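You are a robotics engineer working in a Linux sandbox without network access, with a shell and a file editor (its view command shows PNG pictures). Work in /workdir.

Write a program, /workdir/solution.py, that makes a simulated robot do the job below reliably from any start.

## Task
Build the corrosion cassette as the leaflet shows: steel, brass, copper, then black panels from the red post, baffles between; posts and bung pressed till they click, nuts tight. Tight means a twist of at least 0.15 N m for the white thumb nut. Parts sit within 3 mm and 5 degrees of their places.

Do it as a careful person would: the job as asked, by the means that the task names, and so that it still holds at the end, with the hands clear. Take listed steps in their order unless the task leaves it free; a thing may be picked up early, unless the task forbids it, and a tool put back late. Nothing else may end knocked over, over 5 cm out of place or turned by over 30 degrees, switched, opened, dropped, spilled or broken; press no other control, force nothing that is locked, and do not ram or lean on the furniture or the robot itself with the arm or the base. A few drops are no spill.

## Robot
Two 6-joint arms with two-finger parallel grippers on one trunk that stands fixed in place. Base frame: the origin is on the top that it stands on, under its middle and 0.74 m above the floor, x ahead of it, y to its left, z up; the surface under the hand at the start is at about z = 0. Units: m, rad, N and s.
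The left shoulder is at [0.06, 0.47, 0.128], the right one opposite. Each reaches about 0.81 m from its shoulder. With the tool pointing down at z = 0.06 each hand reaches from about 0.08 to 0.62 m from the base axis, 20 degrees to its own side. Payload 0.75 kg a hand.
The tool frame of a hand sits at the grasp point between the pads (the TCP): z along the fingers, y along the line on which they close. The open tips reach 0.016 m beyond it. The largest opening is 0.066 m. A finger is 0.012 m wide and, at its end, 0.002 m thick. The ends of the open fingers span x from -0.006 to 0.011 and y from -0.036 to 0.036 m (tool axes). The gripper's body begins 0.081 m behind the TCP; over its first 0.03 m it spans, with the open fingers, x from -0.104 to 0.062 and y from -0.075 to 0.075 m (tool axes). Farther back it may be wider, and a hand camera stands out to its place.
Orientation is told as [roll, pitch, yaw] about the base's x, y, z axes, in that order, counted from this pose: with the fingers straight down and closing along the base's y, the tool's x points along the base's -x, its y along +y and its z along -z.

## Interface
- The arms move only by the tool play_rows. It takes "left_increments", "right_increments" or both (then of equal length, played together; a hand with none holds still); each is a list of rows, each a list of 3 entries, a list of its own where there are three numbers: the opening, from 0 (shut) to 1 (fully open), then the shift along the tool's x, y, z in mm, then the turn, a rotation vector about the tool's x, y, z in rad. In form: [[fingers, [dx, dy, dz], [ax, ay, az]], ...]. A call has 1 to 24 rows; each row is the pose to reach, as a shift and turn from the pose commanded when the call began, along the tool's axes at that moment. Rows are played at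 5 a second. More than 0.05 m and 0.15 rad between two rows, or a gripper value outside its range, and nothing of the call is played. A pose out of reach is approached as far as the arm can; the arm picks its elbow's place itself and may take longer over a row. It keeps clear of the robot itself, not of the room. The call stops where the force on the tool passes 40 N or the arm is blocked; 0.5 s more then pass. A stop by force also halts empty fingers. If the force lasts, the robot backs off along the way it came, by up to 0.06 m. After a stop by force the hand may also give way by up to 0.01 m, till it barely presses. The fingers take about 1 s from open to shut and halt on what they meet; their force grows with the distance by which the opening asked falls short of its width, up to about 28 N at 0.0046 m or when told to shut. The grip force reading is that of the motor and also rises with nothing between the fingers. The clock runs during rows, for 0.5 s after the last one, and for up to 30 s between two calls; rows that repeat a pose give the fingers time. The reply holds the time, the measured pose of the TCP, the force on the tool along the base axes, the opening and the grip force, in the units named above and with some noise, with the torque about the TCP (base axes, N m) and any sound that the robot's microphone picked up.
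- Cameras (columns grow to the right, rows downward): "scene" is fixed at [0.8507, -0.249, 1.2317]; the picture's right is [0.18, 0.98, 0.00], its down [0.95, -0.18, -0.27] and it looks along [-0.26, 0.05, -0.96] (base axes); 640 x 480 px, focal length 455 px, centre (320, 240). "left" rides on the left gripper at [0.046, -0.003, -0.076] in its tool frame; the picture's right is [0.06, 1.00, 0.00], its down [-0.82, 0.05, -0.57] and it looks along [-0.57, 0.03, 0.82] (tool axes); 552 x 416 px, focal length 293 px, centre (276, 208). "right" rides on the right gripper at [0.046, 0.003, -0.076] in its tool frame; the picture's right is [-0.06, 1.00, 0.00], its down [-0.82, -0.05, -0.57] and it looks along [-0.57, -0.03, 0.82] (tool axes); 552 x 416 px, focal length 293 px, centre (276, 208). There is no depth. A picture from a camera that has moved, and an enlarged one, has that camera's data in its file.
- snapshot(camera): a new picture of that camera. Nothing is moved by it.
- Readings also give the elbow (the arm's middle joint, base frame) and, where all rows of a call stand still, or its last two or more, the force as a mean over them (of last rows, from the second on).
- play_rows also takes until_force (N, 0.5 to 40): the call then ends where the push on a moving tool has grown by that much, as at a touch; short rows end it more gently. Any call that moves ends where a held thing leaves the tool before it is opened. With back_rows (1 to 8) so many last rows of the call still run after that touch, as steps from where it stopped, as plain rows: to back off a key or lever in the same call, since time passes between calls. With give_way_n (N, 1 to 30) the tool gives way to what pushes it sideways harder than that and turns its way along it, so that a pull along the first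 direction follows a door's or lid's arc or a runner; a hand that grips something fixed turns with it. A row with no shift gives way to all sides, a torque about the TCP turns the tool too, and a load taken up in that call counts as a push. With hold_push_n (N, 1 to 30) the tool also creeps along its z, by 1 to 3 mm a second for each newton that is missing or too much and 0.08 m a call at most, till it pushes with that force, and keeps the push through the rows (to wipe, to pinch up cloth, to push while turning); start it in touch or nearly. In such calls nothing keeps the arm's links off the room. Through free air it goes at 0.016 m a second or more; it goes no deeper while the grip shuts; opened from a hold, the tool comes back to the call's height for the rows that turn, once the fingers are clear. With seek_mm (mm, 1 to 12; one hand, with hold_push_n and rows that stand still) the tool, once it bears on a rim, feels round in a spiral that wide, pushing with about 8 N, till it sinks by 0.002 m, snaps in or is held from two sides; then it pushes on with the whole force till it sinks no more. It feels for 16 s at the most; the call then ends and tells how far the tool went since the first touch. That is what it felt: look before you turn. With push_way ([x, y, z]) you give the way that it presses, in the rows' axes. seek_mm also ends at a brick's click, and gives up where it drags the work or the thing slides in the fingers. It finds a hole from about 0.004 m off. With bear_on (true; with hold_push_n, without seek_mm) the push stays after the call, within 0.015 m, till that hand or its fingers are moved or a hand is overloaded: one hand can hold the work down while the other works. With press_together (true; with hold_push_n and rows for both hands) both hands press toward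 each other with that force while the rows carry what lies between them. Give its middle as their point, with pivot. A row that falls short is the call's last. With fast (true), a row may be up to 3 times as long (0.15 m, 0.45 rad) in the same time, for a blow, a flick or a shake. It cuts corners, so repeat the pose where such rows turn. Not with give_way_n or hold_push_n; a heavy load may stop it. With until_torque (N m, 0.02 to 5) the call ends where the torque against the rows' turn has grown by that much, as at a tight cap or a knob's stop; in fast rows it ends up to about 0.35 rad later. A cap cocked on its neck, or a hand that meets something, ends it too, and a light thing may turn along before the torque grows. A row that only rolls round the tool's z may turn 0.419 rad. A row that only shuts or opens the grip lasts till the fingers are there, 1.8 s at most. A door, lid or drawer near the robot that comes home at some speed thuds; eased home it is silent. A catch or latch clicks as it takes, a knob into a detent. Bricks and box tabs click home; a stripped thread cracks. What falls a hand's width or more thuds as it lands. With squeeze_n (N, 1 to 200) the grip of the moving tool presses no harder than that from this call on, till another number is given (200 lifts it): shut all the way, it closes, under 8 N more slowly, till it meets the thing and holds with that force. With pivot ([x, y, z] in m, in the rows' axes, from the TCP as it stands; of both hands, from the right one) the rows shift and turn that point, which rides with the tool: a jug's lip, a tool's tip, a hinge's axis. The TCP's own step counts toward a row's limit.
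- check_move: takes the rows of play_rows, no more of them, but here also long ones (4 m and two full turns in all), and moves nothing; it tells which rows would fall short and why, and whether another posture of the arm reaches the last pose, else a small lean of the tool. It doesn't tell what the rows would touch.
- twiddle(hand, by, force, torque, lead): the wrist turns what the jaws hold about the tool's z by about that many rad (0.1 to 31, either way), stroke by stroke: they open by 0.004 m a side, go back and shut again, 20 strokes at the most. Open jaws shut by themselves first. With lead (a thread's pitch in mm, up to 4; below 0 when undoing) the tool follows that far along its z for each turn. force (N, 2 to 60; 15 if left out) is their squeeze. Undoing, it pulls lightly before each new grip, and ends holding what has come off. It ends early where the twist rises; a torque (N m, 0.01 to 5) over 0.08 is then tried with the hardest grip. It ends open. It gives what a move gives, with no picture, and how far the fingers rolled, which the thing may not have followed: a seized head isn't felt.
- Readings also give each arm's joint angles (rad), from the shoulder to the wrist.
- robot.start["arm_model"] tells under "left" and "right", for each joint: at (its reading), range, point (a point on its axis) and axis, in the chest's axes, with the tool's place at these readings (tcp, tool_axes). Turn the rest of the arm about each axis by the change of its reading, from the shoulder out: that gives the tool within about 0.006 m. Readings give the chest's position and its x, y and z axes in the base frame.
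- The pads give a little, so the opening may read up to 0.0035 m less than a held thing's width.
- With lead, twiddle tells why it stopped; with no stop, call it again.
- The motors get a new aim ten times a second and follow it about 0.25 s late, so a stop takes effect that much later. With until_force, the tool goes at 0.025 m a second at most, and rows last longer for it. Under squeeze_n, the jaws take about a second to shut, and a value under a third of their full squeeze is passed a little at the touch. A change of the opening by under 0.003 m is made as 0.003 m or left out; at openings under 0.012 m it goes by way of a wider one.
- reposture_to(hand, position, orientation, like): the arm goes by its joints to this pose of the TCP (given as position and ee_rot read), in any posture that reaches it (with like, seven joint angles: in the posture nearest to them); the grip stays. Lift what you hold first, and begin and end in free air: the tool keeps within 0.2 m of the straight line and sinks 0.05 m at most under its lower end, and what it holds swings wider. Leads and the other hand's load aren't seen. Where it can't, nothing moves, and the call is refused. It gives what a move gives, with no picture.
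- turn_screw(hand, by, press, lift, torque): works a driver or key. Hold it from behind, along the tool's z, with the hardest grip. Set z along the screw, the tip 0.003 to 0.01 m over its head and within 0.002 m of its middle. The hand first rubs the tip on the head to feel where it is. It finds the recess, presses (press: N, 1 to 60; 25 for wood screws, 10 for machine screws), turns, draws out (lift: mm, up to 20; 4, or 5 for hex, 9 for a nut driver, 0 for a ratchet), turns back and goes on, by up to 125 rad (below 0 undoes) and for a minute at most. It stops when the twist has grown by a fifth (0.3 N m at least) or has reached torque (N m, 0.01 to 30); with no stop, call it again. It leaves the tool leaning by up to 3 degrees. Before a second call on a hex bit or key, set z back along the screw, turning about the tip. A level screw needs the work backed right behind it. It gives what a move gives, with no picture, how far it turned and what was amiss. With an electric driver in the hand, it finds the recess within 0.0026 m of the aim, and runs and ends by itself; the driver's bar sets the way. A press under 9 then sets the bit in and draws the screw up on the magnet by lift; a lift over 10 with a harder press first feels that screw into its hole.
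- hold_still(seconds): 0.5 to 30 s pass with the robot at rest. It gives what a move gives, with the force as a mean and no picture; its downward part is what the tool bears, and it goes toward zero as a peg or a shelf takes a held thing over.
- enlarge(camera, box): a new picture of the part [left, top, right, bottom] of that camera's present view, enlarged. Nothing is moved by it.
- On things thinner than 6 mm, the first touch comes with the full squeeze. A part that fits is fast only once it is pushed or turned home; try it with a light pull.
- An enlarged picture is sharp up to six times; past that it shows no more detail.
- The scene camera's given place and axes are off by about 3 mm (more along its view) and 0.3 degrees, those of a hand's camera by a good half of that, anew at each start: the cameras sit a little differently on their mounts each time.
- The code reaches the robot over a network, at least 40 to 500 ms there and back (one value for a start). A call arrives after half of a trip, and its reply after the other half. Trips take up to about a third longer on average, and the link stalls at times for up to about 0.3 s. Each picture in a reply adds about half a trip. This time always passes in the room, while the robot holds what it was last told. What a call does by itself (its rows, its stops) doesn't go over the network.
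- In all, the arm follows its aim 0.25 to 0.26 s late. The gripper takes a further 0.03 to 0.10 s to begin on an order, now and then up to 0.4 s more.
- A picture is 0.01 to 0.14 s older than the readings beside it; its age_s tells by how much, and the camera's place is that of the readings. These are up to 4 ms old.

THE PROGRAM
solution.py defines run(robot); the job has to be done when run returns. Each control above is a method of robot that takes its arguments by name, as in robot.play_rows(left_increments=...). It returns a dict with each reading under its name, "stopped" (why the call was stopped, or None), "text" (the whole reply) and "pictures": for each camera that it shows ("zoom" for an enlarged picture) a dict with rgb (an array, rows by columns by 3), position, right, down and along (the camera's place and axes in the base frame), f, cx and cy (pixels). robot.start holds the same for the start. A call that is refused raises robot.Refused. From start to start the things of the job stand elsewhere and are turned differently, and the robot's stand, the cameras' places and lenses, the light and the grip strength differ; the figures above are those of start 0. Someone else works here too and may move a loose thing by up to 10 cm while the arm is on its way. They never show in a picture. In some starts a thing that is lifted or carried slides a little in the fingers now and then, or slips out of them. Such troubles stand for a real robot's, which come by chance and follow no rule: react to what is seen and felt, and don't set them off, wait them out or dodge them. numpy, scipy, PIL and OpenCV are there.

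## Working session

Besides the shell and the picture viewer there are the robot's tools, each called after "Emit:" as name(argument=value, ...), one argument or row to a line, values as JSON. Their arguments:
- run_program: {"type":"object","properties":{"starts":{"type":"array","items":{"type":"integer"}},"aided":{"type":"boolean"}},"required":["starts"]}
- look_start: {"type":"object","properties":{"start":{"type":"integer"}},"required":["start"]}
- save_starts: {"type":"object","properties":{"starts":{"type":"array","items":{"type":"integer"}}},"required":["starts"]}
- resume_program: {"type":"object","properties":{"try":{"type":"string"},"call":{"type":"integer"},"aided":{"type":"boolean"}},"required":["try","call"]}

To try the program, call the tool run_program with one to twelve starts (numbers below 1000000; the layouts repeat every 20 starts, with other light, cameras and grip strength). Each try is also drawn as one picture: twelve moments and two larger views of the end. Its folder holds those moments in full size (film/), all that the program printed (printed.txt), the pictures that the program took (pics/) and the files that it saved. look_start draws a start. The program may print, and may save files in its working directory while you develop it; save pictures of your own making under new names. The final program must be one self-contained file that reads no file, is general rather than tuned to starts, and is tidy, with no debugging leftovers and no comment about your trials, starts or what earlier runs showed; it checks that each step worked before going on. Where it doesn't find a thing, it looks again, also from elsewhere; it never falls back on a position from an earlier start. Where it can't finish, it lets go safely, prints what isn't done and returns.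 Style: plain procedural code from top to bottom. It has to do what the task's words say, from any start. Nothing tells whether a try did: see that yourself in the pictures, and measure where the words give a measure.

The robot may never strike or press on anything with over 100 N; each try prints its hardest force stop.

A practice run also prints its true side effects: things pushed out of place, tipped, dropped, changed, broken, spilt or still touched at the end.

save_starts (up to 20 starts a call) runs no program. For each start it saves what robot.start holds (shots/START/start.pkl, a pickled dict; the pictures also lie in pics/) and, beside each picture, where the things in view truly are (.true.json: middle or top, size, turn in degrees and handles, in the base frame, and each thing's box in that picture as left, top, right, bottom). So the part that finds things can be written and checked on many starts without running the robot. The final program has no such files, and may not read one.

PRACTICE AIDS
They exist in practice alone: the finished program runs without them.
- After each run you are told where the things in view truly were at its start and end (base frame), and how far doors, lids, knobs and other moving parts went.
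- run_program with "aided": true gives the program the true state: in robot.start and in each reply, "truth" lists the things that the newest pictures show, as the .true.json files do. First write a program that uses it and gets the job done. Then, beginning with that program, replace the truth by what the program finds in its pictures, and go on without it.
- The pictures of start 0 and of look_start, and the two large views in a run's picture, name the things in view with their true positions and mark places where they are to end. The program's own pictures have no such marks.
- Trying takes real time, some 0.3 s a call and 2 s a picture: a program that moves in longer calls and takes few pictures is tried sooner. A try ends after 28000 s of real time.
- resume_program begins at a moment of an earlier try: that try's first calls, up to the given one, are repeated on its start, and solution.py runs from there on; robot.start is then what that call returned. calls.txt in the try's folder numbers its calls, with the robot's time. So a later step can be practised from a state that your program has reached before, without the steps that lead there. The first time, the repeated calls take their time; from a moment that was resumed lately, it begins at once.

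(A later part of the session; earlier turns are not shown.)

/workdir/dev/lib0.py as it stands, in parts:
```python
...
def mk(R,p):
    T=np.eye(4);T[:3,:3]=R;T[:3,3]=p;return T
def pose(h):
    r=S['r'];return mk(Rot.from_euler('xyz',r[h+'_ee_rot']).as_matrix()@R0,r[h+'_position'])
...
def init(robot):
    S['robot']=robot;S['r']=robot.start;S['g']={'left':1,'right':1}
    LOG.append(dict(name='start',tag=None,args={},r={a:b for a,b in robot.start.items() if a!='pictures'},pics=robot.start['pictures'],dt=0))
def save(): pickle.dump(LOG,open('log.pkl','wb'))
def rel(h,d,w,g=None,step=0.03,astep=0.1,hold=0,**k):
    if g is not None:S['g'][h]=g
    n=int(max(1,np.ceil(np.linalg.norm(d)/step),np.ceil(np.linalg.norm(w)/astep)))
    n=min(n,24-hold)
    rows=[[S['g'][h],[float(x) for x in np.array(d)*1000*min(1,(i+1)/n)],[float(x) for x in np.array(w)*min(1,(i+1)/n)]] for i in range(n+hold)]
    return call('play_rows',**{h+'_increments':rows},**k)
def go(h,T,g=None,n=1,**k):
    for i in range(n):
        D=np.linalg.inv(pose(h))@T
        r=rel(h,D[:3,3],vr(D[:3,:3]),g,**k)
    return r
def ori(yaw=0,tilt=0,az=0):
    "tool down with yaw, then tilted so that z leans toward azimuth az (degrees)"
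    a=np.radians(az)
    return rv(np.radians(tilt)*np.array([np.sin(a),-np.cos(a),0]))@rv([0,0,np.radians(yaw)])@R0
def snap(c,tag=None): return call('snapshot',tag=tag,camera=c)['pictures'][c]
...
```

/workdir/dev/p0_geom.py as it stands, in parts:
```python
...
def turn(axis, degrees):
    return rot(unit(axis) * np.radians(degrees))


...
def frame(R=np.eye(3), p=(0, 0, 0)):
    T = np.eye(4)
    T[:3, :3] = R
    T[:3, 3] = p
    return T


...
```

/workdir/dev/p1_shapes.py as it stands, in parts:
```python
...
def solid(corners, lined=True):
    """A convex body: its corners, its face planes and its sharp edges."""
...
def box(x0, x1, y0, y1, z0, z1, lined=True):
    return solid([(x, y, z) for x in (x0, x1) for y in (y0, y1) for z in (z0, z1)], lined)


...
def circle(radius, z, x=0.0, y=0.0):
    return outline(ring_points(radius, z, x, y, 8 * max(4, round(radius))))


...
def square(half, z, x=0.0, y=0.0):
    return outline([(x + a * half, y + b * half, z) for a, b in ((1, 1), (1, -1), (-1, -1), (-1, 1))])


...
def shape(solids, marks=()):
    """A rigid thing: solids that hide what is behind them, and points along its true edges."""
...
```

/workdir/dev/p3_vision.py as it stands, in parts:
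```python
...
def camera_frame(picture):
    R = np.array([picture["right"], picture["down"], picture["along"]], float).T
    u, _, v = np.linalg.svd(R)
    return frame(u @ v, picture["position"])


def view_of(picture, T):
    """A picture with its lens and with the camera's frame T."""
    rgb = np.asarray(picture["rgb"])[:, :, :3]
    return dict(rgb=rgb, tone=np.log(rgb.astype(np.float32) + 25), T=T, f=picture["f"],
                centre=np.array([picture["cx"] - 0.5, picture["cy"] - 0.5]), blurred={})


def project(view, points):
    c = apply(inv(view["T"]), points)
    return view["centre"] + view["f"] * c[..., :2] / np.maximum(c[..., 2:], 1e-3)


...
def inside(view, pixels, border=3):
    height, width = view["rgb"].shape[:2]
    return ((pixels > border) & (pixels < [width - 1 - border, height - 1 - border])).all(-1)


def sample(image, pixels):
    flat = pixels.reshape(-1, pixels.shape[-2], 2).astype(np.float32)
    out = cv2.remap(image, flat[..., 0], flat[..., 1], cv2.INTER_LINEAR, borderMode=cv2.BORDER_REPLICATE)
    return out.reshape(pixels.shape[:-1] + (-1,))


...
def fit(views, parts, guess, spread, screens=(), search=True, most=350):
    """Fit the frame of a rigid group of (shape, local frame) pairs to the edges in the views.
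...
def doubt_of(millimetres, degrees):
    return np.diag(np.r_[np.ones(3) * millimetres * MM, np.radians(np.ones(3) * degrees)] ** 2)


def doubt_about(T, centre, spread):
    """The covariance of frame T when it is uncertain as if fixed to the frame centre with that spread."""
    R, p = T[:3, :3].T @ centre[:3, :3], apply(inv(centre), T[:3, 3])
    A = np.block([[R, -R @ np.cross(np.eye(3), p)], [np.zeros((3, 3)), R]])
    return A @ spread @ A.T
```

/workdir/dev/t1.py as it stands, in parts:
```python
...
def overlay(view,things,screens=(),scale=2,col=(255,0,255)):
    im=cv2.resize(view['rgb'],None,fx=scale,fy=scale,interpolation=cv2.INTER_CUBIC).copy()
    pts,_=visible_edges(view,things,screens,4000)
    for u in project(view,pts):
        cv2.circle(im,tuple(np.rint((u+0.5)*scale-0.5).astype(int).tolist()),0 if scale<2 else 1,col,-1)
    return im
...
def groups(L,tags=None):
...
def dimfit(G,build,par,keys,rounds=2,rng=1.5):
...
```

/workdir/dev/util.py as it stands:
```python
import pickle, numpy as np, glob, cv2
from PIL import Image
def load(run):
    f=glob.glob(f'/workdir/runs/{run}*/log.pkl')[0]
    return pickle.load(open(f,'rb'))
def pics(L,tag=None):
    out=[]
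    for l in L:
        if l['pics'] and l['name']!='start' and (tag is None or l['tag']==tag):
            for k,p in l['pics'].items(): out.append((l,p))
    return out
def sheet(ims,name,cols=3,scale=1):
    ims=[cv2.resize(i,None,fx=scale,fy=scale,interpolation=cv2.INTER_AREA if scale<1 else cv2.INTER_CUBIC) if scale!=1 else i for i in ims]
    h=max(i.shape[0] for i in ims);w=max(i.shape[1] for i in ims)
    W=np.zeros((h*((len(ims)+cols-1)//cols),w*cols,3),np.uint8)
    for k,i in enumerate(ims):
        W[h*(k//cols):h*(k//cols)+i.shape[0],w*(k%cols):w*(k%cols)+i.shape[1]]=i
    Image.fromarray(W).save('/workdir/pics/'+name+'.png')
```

View /workdir/pics/a.png

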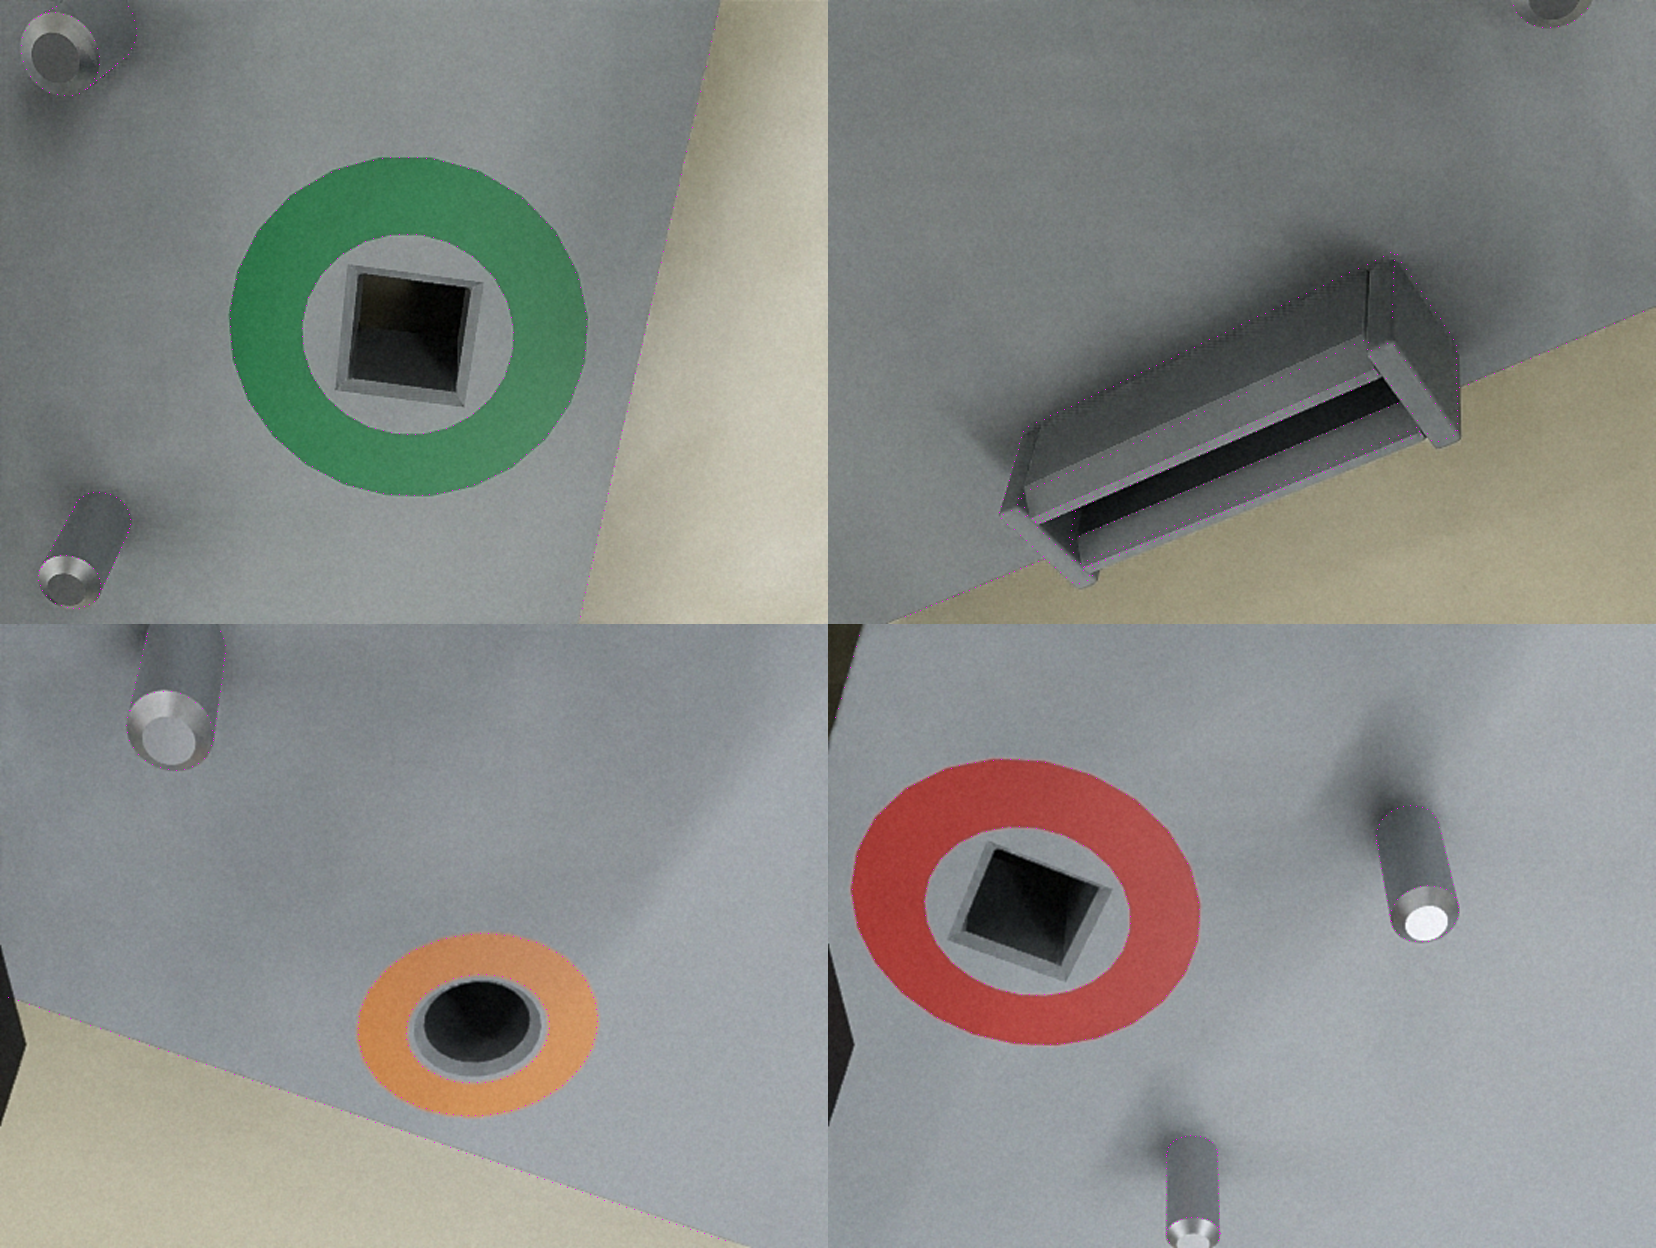

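```bash
cd /workdir
cd dev; cat > t2.py <<'E'
exec(open('t1.py').read())
import inspect
def defaults(f): return {k:v.default for k,v in inspect.signature(f).parameters.items()}
def tooth(a,b,y0,y1,z0,z1,ch,cv):
    return solid([(x,y,z) for y in(y0,y1) for x,z in((a,z0),(b,z0),(b,z1-cv),(b-ch,z1),(a+ch,z1),(a,z1-cv))])
def rail(wy=-4,th=19,sw=1.9,ch=2.5,cv=2.5,fh=4,eb=111,hr=4.3,pitch=20,ty=7):
    e=[-eb]+[x*pitch+s*sw for x in range(-5,6) for s in(-1,1)]+[eb]
    return shape([box(-127,-eb,-7,7,0,22),box(eb,127,-7,7,0,22),box(-eb,eb,-7,wy,0,22),box(-eb,eb,wy,7,0,fh)]+[tooth(e[2*i],e[2*i+1],wy,ty,fh,th,ch,cv) for i in range(12)],
       circle(hr,22,119)+circle(hr,22,-119))
L=load('005_start9')
G=[];R=rail()
for g in groups(L,['railend','railside','railside2','nut']):
    T0=frame(np.eye(3),(0.515,0.232 if g['tag'] in('railend','railside') else 0.274,0.006))
    T,cov,sh,n=fit(g['views'][:1],[(R,np.eye(4))],T0,doubt_about(T0,g['views'][0]['T'],doubt_of(6,2.5)),g['scr'])
    g['T']=T;G.append(g);print(g['tag'],round(sh,2),end=';')
G=G[:3]
par=defaults(rail)
par=dimfit(G,rail,par,[k for k in par if k!='pitch'],3,2)
R=rail(**par)
sheet([overlay(g['views'][-1],[(R,g['T'])],g['scr'],scale=2,col=(255,255,0))[::,::] for g in G[:2]],'a',2,0.75)
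E
time python3 t2.py
```

```text
railend 0.86;railside 0.69;railside2 0.67;nut 0.67;{'wy': -4.0, 'th': 19.0, 'sw': 1.9, 'ch': 2.5, 'cv': 2.0, 'fh': 6.0, 'eb': 111.0, 'hr': 3.8, 'pitch': 20, 'ty': 7.0}
{'wy': -4.0, 'th': 19.17, 'sw': 1.9, 'ch': 1.83, 'cv': 2.17, 'fh': 6.0, 'eb': 110.83, 'hr': 3.8, 'pitch': 20, 'ty': 7.0}
{'wy': -4.0, 'th': 19.37, 'sw': 1.9, 'ch': 2.13, 'cv': 2.27, 'fh': 5.6, 'eb': 111.23, 'hr': 3.7, 'pitch': 20, 'ty': 7.0}
real	0m18.224s
user	0m20.188s
sys	0m0.317s
```

View /workdir/pics/a.png

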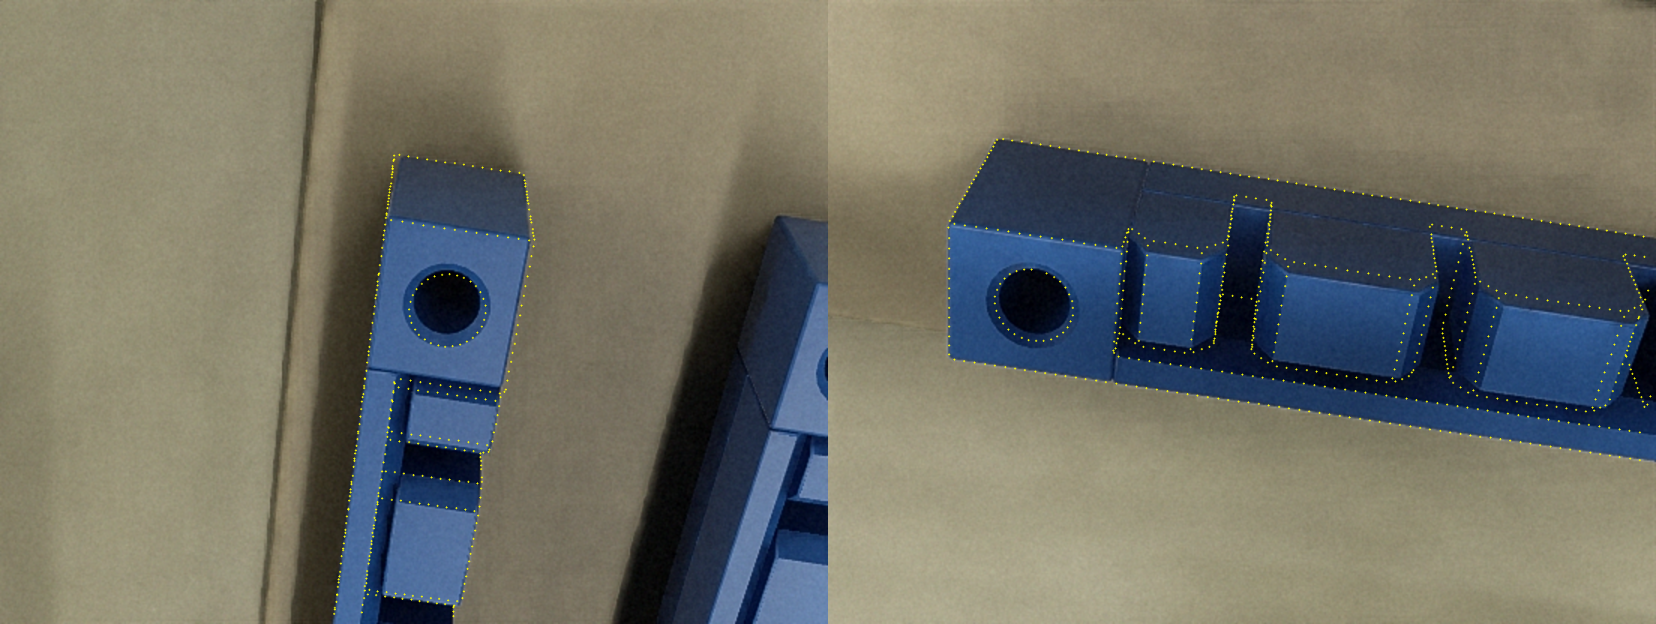

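```bash
cd /workdir/dev; cat >> t1.py <<'E'
import inspect
def defaults(f): return {k:v.default for k,v in inspect.signature(f).parameters.items()}
E
cat > t2.py <<'E'
exec(open('t1.py').read())
def tooth(a,b,y0,y1,z0,z1,ch,cv):
    return solid([(x,y,z) for y in(y0,y1) for x,z in((a,z0),(b,z0),(b,z1-cv),(b-ch,z1),(a+ch,z1),(a,z1-cv))])
def rail(wy=-4,wi=-2,th=20,sw=1.9,ch=2.5,cv=2.5,fh=8,eb=111,hr=4.4,wz=20):
    e=[-eb]+[x*20+s*sw for x in range(-5,6) for s in(-1,1)]+[eb]
    return shape([box(-127,-eb,-7,7,0,22),box(eb,127,-7,7,0,22),solid([(x,y,z) for x in(-eb,eb) for y,z in((-7,0),(-7,22),(wy,22),(wi,wz),(wi,0))]),box(-eb,eb,wi,7,0,fh)]+[tooth(e[2*i],e[2*i+1],wi,7,fh,th,ch,cv) for i in range(12)],
       circle(hr,22,119)+circle(hr,22,-119))
L=load('005_start9')
def prep(tags,form,T0,sp=(6,2.5)):
    G=[]
    for g in groups(L,tags):
        T,cov,sh,n=fit(g['views'][:1],[(form,np.eye(4))],T0,doubt_about(T0,g['views'][0]['T'],doubt_of(*sp)),g['scr'])
        g['T']=T;G.append(g);print(g['tag'],round(sh,2),end=';')
    return G
ims=[]
G=prep(['railend','railside'],rail(),frame(np.eye(3),(0.515,0.232,0.006)))
par=dimfit(G,rail,defaults(rail),list(defaults(rail)),3,1)
def show(G,form,k=-1):
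    for g in G: ims.append(overlay(g['views'][k],[(form,g['T'])],g['scr'],scale=2,col=(255,255,0)))
# whole frame board in its own frame: origin on table below keeper's middle, x = base x
def board(x0=-165,x1=165,y0=-110,y1=80,kh=148,kr=5.2,px=-121,gx=-58,py=52,ps=92,pr=9,sr=4,cr=12,cz=18,nx=6,nr=13.7,nz=14,nh=8,ni=4):
    r=rail(**par)
    S=[box(x0,x1,y0,y1,0,6),box(-160,160,-10,10,14,26)]
    for x in(px,gx): S+=[rod(cr,6,cz,x,py),rod(pr,cz,ps,x,py),rod(sr,ps,114.3,x,py)]
    S+=[rod(nh,6,nz,nx,py),rod(nr,nz,27,nx,py)]
    for y in(-46,-88):
        S+=[dict(s,corners=s['corners']+np.array([-1,y,6])*MM) for s in[]]+[box(-128,126,y-7,y+7,6,28)]
    return shape(S,circle(kr,26,kh)+circle(kr,26,-kh)+circle(ni,27,nx,py))
G=prep(['railside2','post','nut'],board(),frame(np.eye(3),(0.516,0.32,0)))
p2=dimfit(G,board,defaults(board),list(defaults(board)),3,4)
show(G,board(**p2));show(G[1:2],board(**p2),0)
sheet(ims,'a',2,0.75)
E
time python3 t2.py
```

```text
railend 0.92;railside 0.81;{'wy': -4.0, 'wi': -2.0, 'th': 21.0, 'sw': 1.65, 'ch': 2.0, 'cv': 2.5, 'fh': 8.75, 'eb': 111.0, 'hr': 4.4, 'wz': 20.0}
{'wy': -4.0, 'wi': -2.0, 'th': 21.33, 'sw': 1.73, 'ch': 2.0, 'cv': 2.67, 'fh': 8.5, 'eb': 111.0, 'hr': 4.4, 'wz': 20.0}
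{'wy': -3.95, 'wi': -2.05, 'th': 21.53, 'sw': 1.83, 'ch': 2.0, 'cv': 2.87, 'fh': 8.7, 'eb': 111.1, 'hr': 4.4, 'wz': 20.0}
railside2 0.8;post 0.74;nut 0.78;Traceback (most recent call last):
  File "/workdir/dev/t2.py", line 30, in <module>
    p2=dimfit(G,board,defaults(board),list(defaults(board)),3,4)
  File "<string>", line 41, in dimfit
  File "/workdir/dev/t2.py", line 24, in board
    for x in(px,gx): S+=[rod(cr,6,cz,x,py),rod(pr,cz,ps,x,py),rod(sr,ps,114.3,x,py)]
                                                              ~~~^^^^^^^^^^^^^^^^^^
  File "<string>", line 44, in rod
  File "<string>", line 8, in solid
  File "scipy/spatial/_qhull.pyx", line 2492, in scipy.spatial._qhull.ConvexHull.__init__
  File "scipy/spatial/_qhull.pyx", line 356, in scipy.spatial._qhull._Qhull.__init__
scipy.spatial._qhull.QhullError: QH6013 qhull input error: input is less than 3-dimensional since all points have the same x coordinate -0.121

While executing:  | qhull i Qt
Options selected for Qhull 2020.2.r 2020/08/31:
  run-id 856549037  incidence  Qtriangulate  _pre-merge  _zero-centrum
  _max-width 0.025  Error-roundoff 1.7e-16  _one-merge 1.2e-15
  _near-inside 5.9e-15  Visible-distance 3.4e-16  U-max-coplanar 3.4e-16
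  Width-outside 6.7e-16  _wide-facet 2e-15  _maxoutside 1.3e-15


real	0m31.867s
user	0m34.322s
sys	0m0.364s
```

View /workdir/pics/a.png

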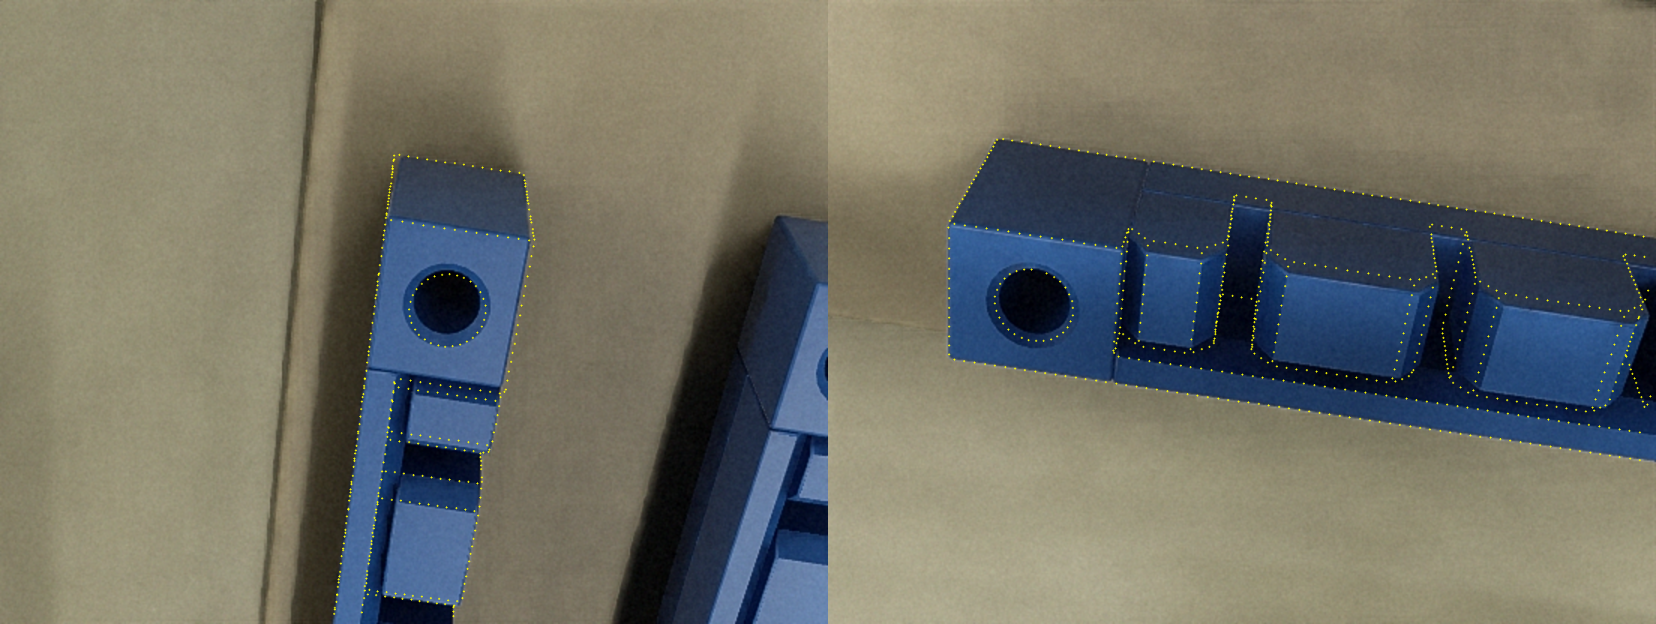

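```bash
cd /workdir/dev; python3 - <<'E'
s=open('t2.py').read()
s=s.replace("th=20,sw=1.9,ch=2.5,cv=2.5,fh=8,eb=111,hr=4.4,wz=20","th=21.9,sw=1.9,ch=2,cv=3,fh=8.8,eb=111,hr=4.4,wz=19")
s=s.replace("list(defaults(rail)),3,1)","['sw','ch','cv','fh','wz','wi'],2,1)")
s=s.replace("    r=rail(**par)\n","")
s=s.replace("list(defaults(board)),3,4)","list(defaults(board)),3,3)")
s+='''
def holder(x,y,z,hl=24,hw=6.4,hh=14,el=3,sw=1.9,ch=2):
    S=[solid([(x+a*(hl-el),y+s*b,z+c) for a in(-1,1) for b,c in((sw,0),(hw,0),(hw,hh-3),(hw-.5,hh),(sw+ch,hh),(sw,hh-3))]) for s in(-1,1)]
    return S+[box(x+min(s*hl,s*(hl-el)),x+max(s*hl,s*(hl-el)),y-hw,y+hw,z,z+hh) for s in(-1,1)]
def rack(x0=-100,x1=100,y0=-120,y1=185,bw=17,bh=20,be=10,sw=1.9,tx=30,ty=152,hh=14):
    # x = base y, y = -base x; origin under the middle of the slots
    S=[box(x0,x1,y0,y1,0,6)]
    for y in(-75,0,75):
        e=[-63-be]+[x+s*sw for x in(-63,-21,21,63) for s in(-1,1)]+[63+be]
        S+=[tooth(e[2*i],e[2*i+1],y-bw,y+bw,6,bh,2,3) for i in range(5)]
        S+=[box(x-1.5,x+1.5,y-25,y+25,6,66) for x in(-63,-21,21,63) if (x,y)!=(63,75)]
    return shape(S+holder(tx,ty,6,hh=hh)+[box(tx-20,tx+20,ty-1.5,ty+1.5,6,48)])
G=prep(['rack','rackempty','tag'],rack(),frame(turn(Z,90),(0.55,-0.3,0)))
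p3=dimfit(G,rack,defaults(rack),[k for k in defaults(rack) if k!='sw'],3,6)
show(G[:1],rack(**p3),0);show(G[1:2],rack(**p3))
sheet(ims,'a',2,0.7)
'''
open('t2.py','w').write(s)
E
time python3 t2.py
```

```text
railend 0.95;railside 0.89;{'wy': -4, 'wi': -2.0, 'th': 21.9, 'sw': 1.9, 'ch': 2.0, 'cv': 3.0, 'fh': 8.05, 'eb': 111, 'hr': 4.4, 'wz': 19.75}
{'wy': -4, 'wi': -2.0, 'th': 21.9, 'sw': 1.9, 'ch': 1.92, 'cv': 3.0, 'fh': 7.97, 'eb': 111, 'hr': 4.4, 'wz': 19.75}
railside2 0.78;post 0.72;nut 0.83;{'x0': -162.0, 'x1': 168.0, 'y0': -109.25, 'y1': 80.0, 'kh': 148.75, 'kr': 5.2, 'px': -121.0, 'gx': -58.0, 'py': 52.0, 'ps': 89.0, 'pr': 9.0, 'sr': 4.0, 'cr': 11.25, 'cz': 19.5, 'nx': 6.75, 'nr': 13.7, 'nz': 14.0, 'nh': 8.75, 'ni': 4.0}
{'x0': -161.0, 'x1': 168.75, 'y0': -109.25, 'y1': 80.0, 'kh': 148.75, 'kr': 5.2, 'px': -121.0, 'gx': -58.25, 'py': 52.0, 'ps': 89.25, 'pr': 9.0, 'sr': 4.0, 'cr': 11.5, 'cz': 19.5, 'nx': 6.75, 'nr': 13.45, 'nz': 14.0, 'nh': 8.75, 'ni': 4.0}
{'x0': -161.0, 'x1': 168.9, 'y0': -109.1, 'y1': 79.85, 'kh': 148.45, 'kr': 5.5, 'px': -121.0, 'gx': -58.25, 'py': 52.0, 'ps': 89.1, 'pr': 9.0, 'sr': 4.0, 'cr': 11.5, 'cz': 19.8, 'nx': 6.6, 'nr': 13.3, 'nz': 13.85, 'nh': 8.9, 'ni': 4.3}
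rack 0.75;rackempty 0.74;tag 0.79;{'x0': -94.0, 'x1': 94.0, 'y0': -124.5, 'y1': 191.0, 'bw': 17.0, 'bh': 20.0, 'be': 11.5, 'sw': 1.9, 'tx': 30.0, 'ty': 152.0, 'hh': 14.0}
{'x0': -94.0, 'x1': 94.5, 'y0': -124.5, 'y1': 193.0, 'bw': 17.5, 'bh': 20.0, 'be': 12.0, 'sw': 1.9, 'tx': 30.0, 'ty': 152.0, 'hh': 13.5}
{'x0': -94.3, 'x1': 94.5, 'y0': -123.3, 'y1': 193.9, 'bw': 17.8, 'bh': 20.3, 'be': 12.0, 'sw': 1.9, 'tx': 30.0, 'ty': 152.0, 'hh': 13.5}
real	2m42.256s
user	2m48.134s
sys	0m0.580s
```

View /workdir/pics/a.png

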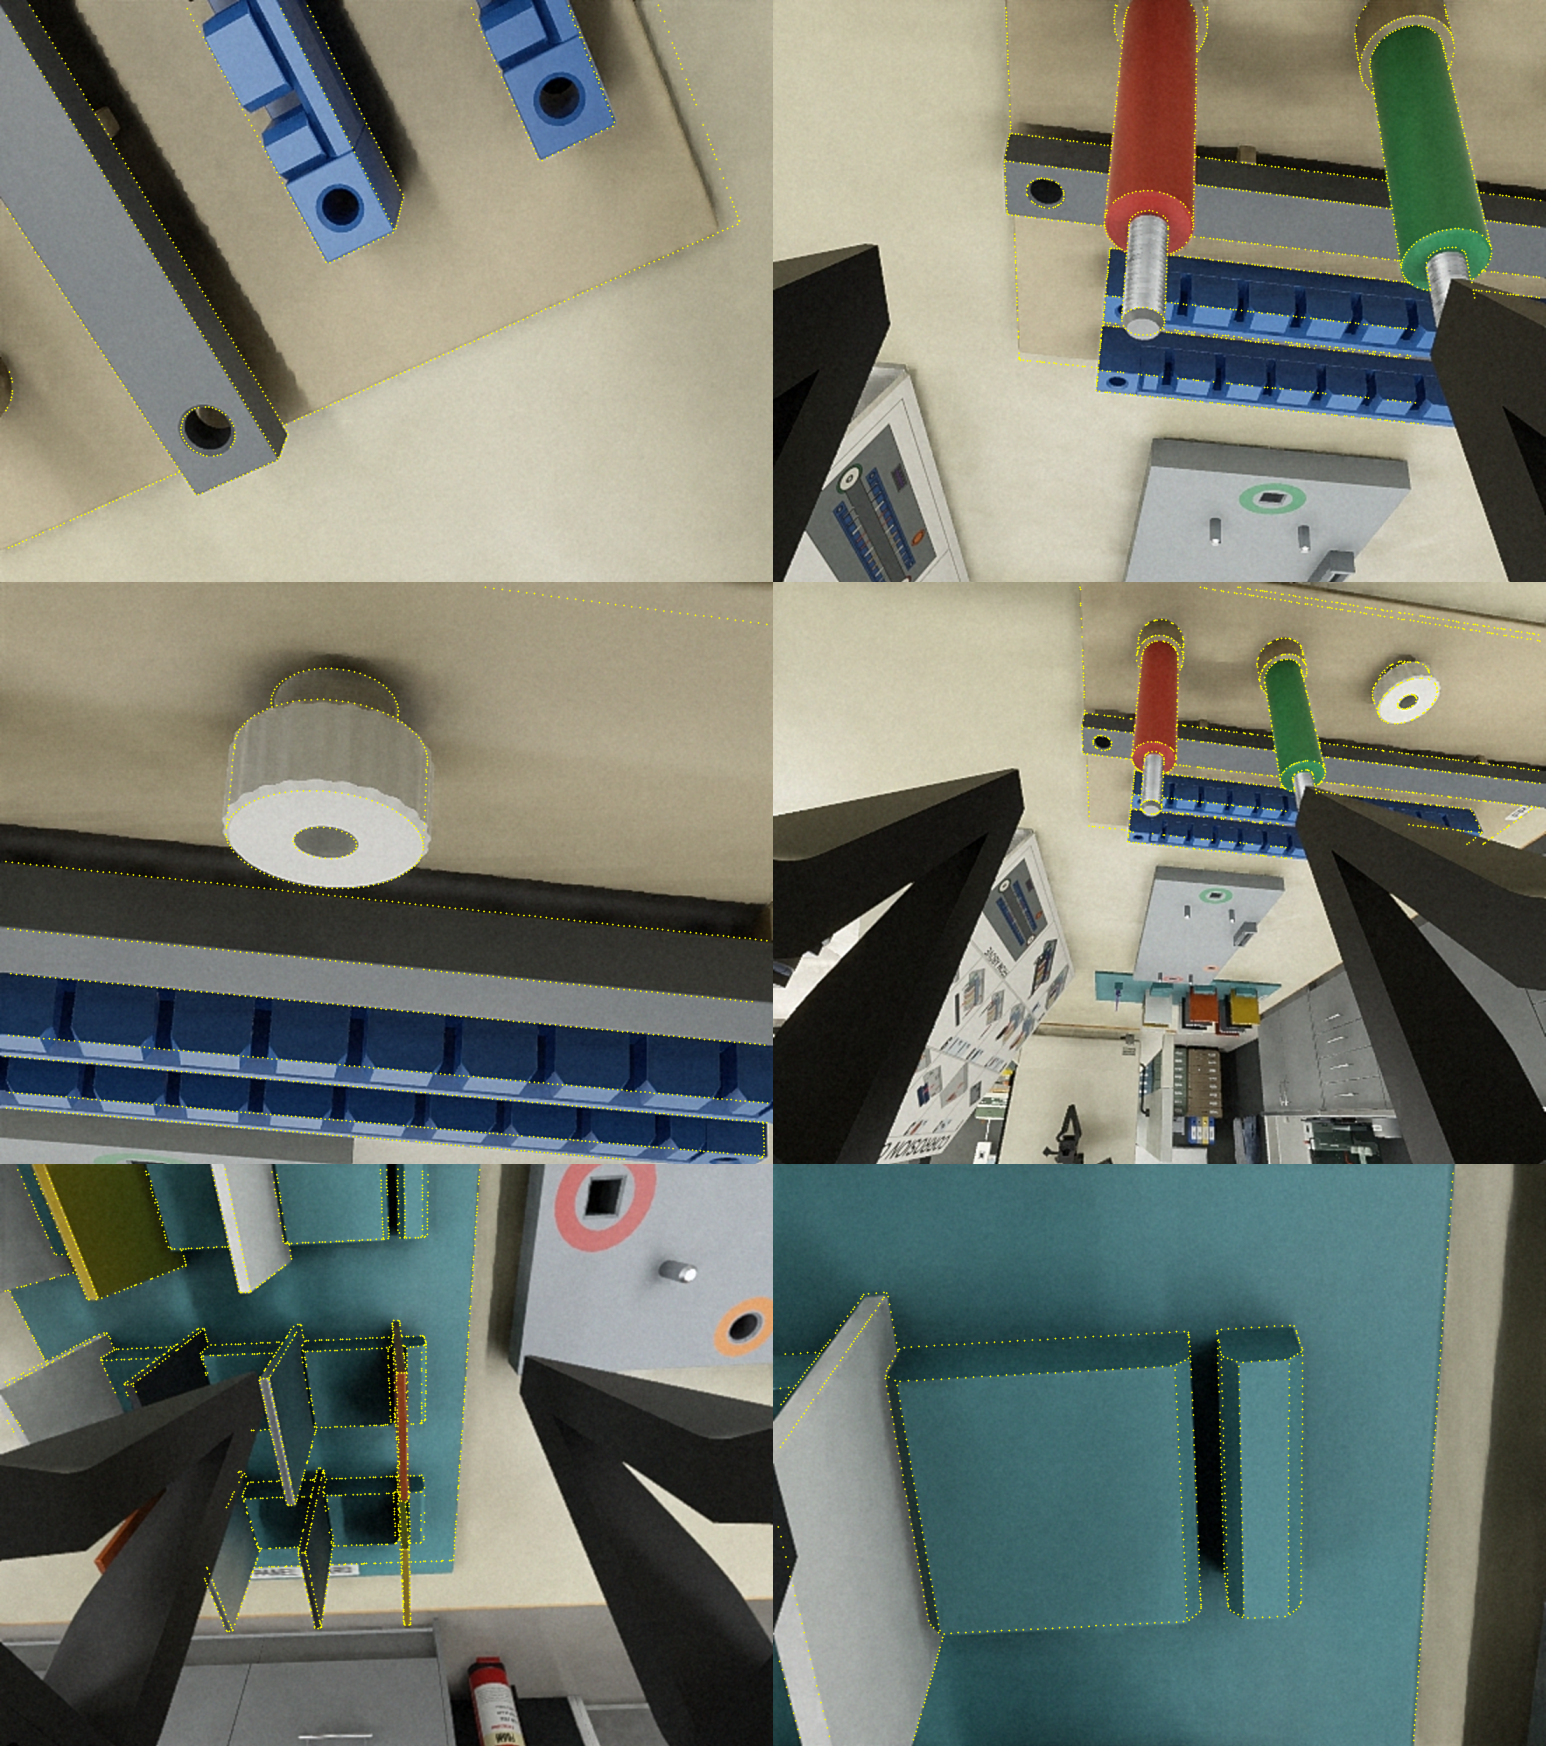

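```bash
cd /workdir
cd dev; cat > lay.py <<'E'
import json,glob,numpy as np
def truth(i):
    out={}
    for f in glob.glob(f'/workdir/shots/{i%20}/pics/*.true.json'):
        for t in json.load(open(f))['things']: out[(t['name'],tuple(t['centre']))]=t
    return list(out.values())
if __name__=='__main__':
  for i in range(20):
    b=[t for t in truth(i) if t['name']=='cassette base'][0]
    a=np.radians(b['yaw']);R=np.array([[np.cos(a),-np.sin(a)],[np.sin(a),np.cos(a)]]);c=np.array(b['centre'][:2])
    s=f"{i:2d} {c} {b['yaw']:5.0f} "
    for n,p in dict(red=(-148,0),green=(148,0),bung=(-80,-48),tag=(70,-52),s0=(-100,0),mid=(0,0),s10=(100,0)).items():
        q=c+R@np.array(p)/1000
        s+=f"{n} {np.hypot(*(q-[.06,.47]))*1000:.0f}/{np.hypot(*(q-[.06,-.47]))*1000:.0f} "
    print(s)
E
python3 lay.py; python3 - <<'E'
from util import *
import json
exec(open('t1.py').read())
L=load('005_start9')
p=L[0]['pics']['scene'];v=view_of(p,camera_frame(p))
T=[q for l,q in pics(L,'tile')]
ims=[]
# ortho mosaic at z=6
xs=np.arange(0.2,0.76,0.0005);ys=np.arange(-0.45,0.55,0.0005)
Gd=np.stack(np.meshgrid(xs,ys,indexing='ij'),-1);Gd=np.concatenate([Gd,np.full(Gd.shape[:2]+(1,),0.006)],-1)
out=sample(v['rgb'],project(v,Gd))
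for q in T:
    w=view_of(q,camera_frame(q));u=project(w,Gd);m=inside(w,u,1);out[m]=sample(w['rgb'],u)[m]
sheet([out],'a',1,0.8)
E
```

```text
 0 [ 0.49  -0.013]    85 red 756/519 green 556/749 bung 737/601 tag 642/715 s0 719/552 mid 647/627 s10 583/709 
 1 [ 0.499 -0.107]    65 red 805/441 green 669/706 bung 806/524 tag 743/655 s0 777/481 mid 725/570 s10 684/661 
 2 [ 0.457 -0.149]    94 red 868/443 green 610/608 bung 829/513 tag 703/594 s0 825/461 mid 735/511 s10 649/574 
 3 [ 0.429 -0.165]    80 red 853/378 green 629/599 bung 827/458 tag 719/566 s0 813/408 mid 734/479 s10 661/559 
 4 [0.488 0.007]   110 red 769/586 green 497/722 bung 723/652 tag 591/721 s0 724/600 mid 631/641 s10 540/694 
 5 [0.474 0.06 ]   109 red 718/605 green 455/763 bung 676/676 tag 548/755 s0 674/624 mid 583/673 s10 495/732 
 6 [0.423 0.001]    81 red 703/470 green 503/728 bung 683/553 tag 589/681 s0 666/509 mid 593/595 s10 530/684 
 7 [0.448 0.012]    88 red 717/508 green 501/743 bung 692/590 tag 590/706 s0 678/542 mid 600/619 s10 531/701 
 8 [ 0.511 -0.017]    88 red 776/540 green 568/754 bung 755/620 tag 656/726 s0 738/570 mid 664/639 s10 597/716 
 9 [ 0.483 -0.016]    90 red 762/522 green 541/736 bung 736/601 tag 631/707 s0 723/552 mid 644/621 s10 573/697 
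10 [ 0.448 -0.058]    94 red 784/478 green 536/675 bung 749/555 tag 629/652 s0 742/503 mid 655/566 s10 573/638 
11 [ 0.456 -0.031]    91 red 762/494 green 529/707 bung 731/573 tag 620/678 s0 721/523 mid 639/591 s10 562/668 
12 [0.515 0.011]   109 red 782/608 green 517/742 bung 739/674 tag 611/742 s0 738/622 mid 646/662 s10 558/714 
13 [0.499 0.026]    89 red 735/558 green 532/781 bung 715/639 tag 619/749 s0 698/590 mid 624/662 s10 559/741 
14 [0.461 0.006]   110 red 753/563 green 478/708 bung 705/631 tag 571/703 s0 708/579 mid 613/622 s10 521/678 
15 [ 0.453 -0.082]   101 red 815/486 green 546/646 bung 770/556 tag 640/635 s0 770/504 mid 678/552 s10 588/613 
16 [ 0.447 -0.091]    80 red 794/430 green 585/668 bung 773/512 tag 674/629 s0 756/464 mid 682/542 s10 614/626 
17 [0.461 0.02 ]    91 red 721/529 green 500/752 bung 695/610 tag 590/720 s0 682/561 mid 603/633 s10 531/712 
18 [ 0.421 -0.041]    85 red 745/448 green 522/687 bung 718/530 tag 612/648 s0 705/482 mid 626/561 s10 553/645 
19 [0.499 0.02 ]    90 red 742/556 green 533/774 bung 720/637 tag 621/745 s0 704/587 mid 629/658 s10 561/735 
```

View /workdir/pics/a.png

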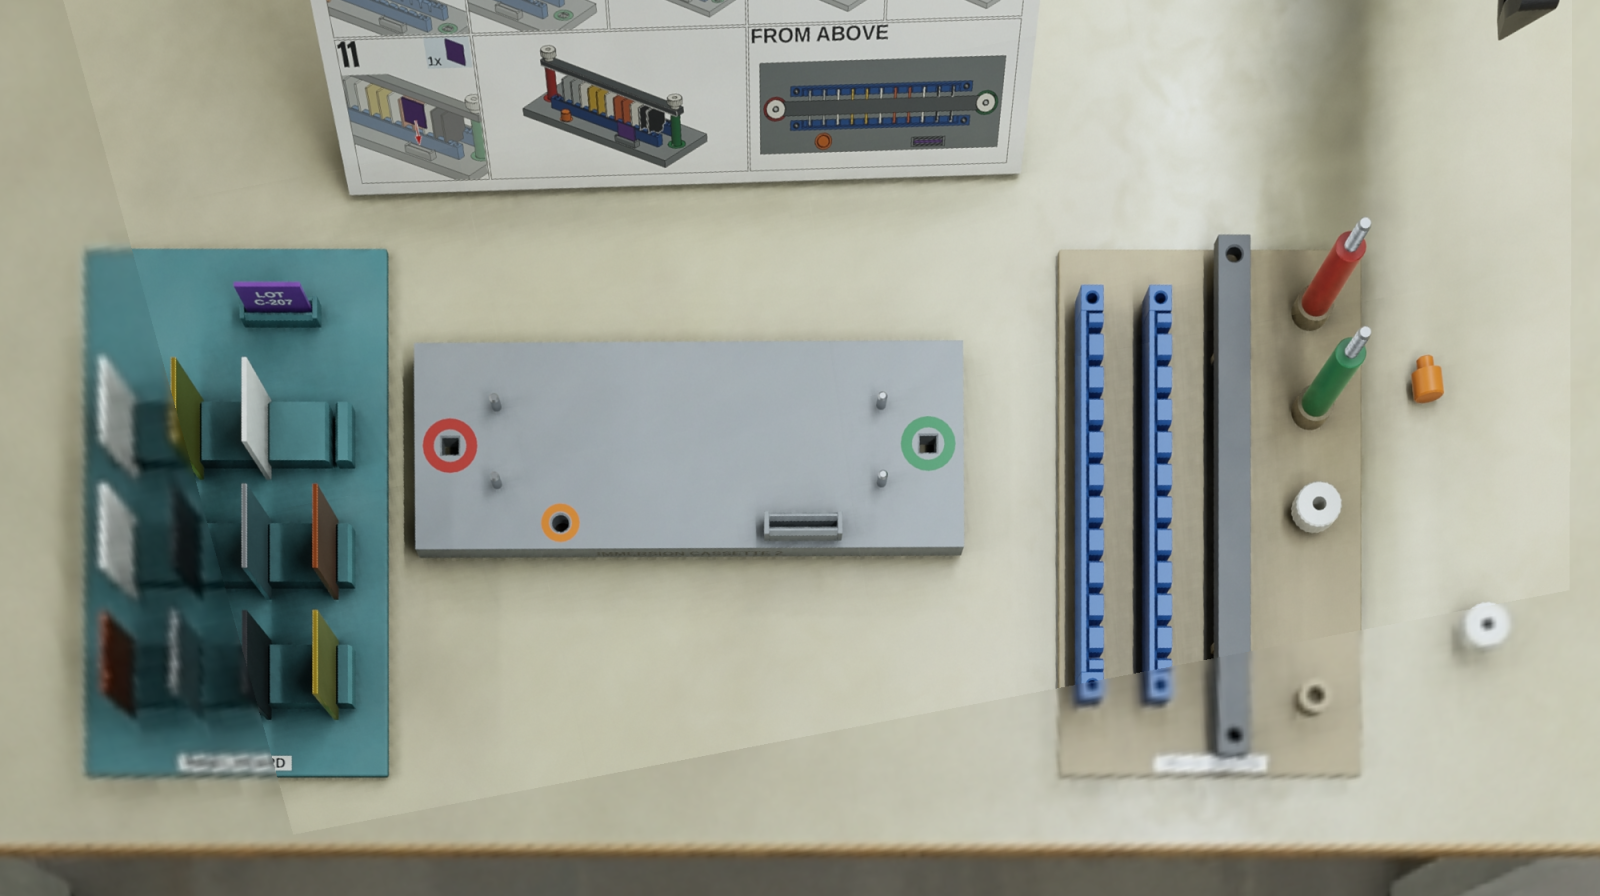

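```bash
cd /workdir
cat > dev/p2_parts.py <<'E'


# ---------------------------------------------------------------- the kit

def tooth(x0, x1, y0, y1, z0, z1):
    outline_xz = ((x0, z0), (x1, z0), (x1, z1 - 3), (x1 - 2, z1), (x0 + 2, z1), (x0, z1 - 3))
    return solid([(x, y, z) for y in (y0, y1) for x, z in outline_xz])


def comb(slots, end, y0, y1, z0, z1):
    sides = [-end] + [x + side * 1.9 for x in slots for side in (-1, 1)] + [end]
    return [tooth(a, b, y0, y1, z0, z1) for a, b in zip(sides[::2], sides[1::2])]


def tag_holder(x, y, z):
    profile = ((1.9, 0), (6.2, 0), (6.2, 10.7), (4.1, 13.7), (3.9, 13.7), (1.9, 10.7))
    walls = [solid([(x + end, y + side * b, z + c) for end in (-21, 21) for b, c in profile]) for side in (-1, 1)]
    return walls + [box(x + a, x + a + 3, y - 6.4, y + 6.4, z, z + 13.7) for a in (-24, 21)]


def slab(x0, x1, y0, y1, z0, z1):
    """A plate whose top is drawn but lets the rims of its holes show."""
    body = box(x0, x1, y0, y1, z0, z1)
    body["planes"] = box(x0, x1, y0, y1, z0, z1 - 1.1)["planes"]
    return body


SLOTS = range(-100, 101, 20)
RACK_SLOTS = [(x, y) for y in (75, 0, -75) for x in (-63, -21, 21, 63)]
CUPS = ((-121, 52), (-58, 52))

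BASE = shape(
    [box(-170, 170, -64, 64, 0, 18)] + tag_holder(70, -52, 18)
    + [rod(3, 18, 30.6, x, y) for x in (-119, 119) for y in (-24, 24)],
    [line for x in (-148, 148) for line in circle(16.85, 18, x) + circle(10, 18, x) + square(5.6, 18, x)]
    + circle(11.85, 18, -80, -48) + circle(7, 18, -80, -48))
RAIL = shape(
    [box(-127, -111, -7, 7, 0, 22), box(111, 127, -7, 7, 0, 22), box(-111, 111, -2, 7, 0, 8),
     solid([(x, y, z) for x in (-111, 111) for y, z in ((-7, 0), (-7, 22), (-4, 22), (-2, 19.7), (-2, 0))])]
    + comb(SLOTS, 111, -2, 7, 8, 21.9), circle(4.4, 22, -119) + circle(4.4, 22, 119))
PANEL = shape([box(-1.5, 1.5, -25, 25, 0, 60)])
TAG = shape([box(-20, 20, -1.5, 1.5, 0, 42)])
POST = shape([box(-5, 5, -5, 5, -13, 0), rod(9, 0, 69), rod(4, 69, 94.3)])
KEEPER = shape([box(-160, 160, -10, 10, 0, 12)], circle(5.4, 12, -148) + circle(5.4, 12, 148))
NUT = shape([rod(8.9, 0, 8), rod(13.6, 8, 20.6)], circle(4.2, 20.7))
BUNG = shape([rod(5, -10, 0), rod(9, 0, 20)])
RACK = shape([box(-94.4, 94.4, -135, 194, 0, 6)] + tag_holder(30, 152, 6)
             + [t for y in (-75, 0, 75) for t in comb((-63, -21, 21, 63), 75, y - 18, y + 18, 6, 20.2)])
BOARD = shape([box(-152, 177, -105, 84, 0, 6), rod(8.5, 6, 20, 123, 52)] + [rod(11.5, 6, 20, x, y) for x, y in CUPS])
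FINGERS = [shape([solid([(8, s * 0.5, 15.4), (-1.2, s * 0.4, 14.1), (8, s * 2.5, 15.4), (-1.2, s * 2.4, 14.1),
                         (21, s * 25.7, -45), (21, s * 6, -45), (-25.3, s * 7, -50), (-25.3, s * 26, -50)]),
                  solid([(x, s * y, z) for y in (8, 60)
                         for x, z in ((25, -44), (26, -50), (15, -72), (-30, -72), (-30, -50))])]) for s in (-1, 1)]
E
cat > dev/e3.py <<'E'
def run(robot):
    init(robot)
    rng=np.random.default_rng(5)
    try:
        b=[t for t in robot.start['truth'] if t['name']=='cassette base'][0]
        c=np.array(b['centre'])
        for h,s in(('left',1),('right',-1)):
            sh=np.array([.06,.47*s,.128])
            up=pose(h).copy();up[:3,3]=(0.38,0.3*s,0.22);go(h,up)
            n=0
            while n<26:
                p=np.array([rng.uniform(.40,.56),c[1]+s*rng.uniform(0.0,.36),rng.uniform(.15,.19)])
                az=np.degrees(np.arctan2(*(p-sh)[1::-1]))
                R=ori(az+s*rng.uniform(-150,60),rng.uniform(0,45),az+rng.uniform(-50,50))
                if np.linalg.norm(p-.2*R[:,2]-sh)>.59: continue
                if (p+R@[-.104,0,-.09])[2]<.14: continue
                n+=1
                r=go(h,mk(R,p),n=1,hold=3)
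                snap(h,'cal')
            go(h,mk(ori(0),(0.42,c[1]+s*.2,0.16)),hold=3)
            snap(h,'cal')
            for k in range(30):
                rel(h,rng.normal(size=3)*.002,rng.normal(size=3)*.012,hold=4,tag='fine')
                if k%2: snap(h,'fine')
            go(h,mk(ori(0),(0.35,0.5*s,0.25)))
    finally:
        save()
E
cat dev/lib0.py dev/e3.py > solution.py
```

```text
(no output)
```

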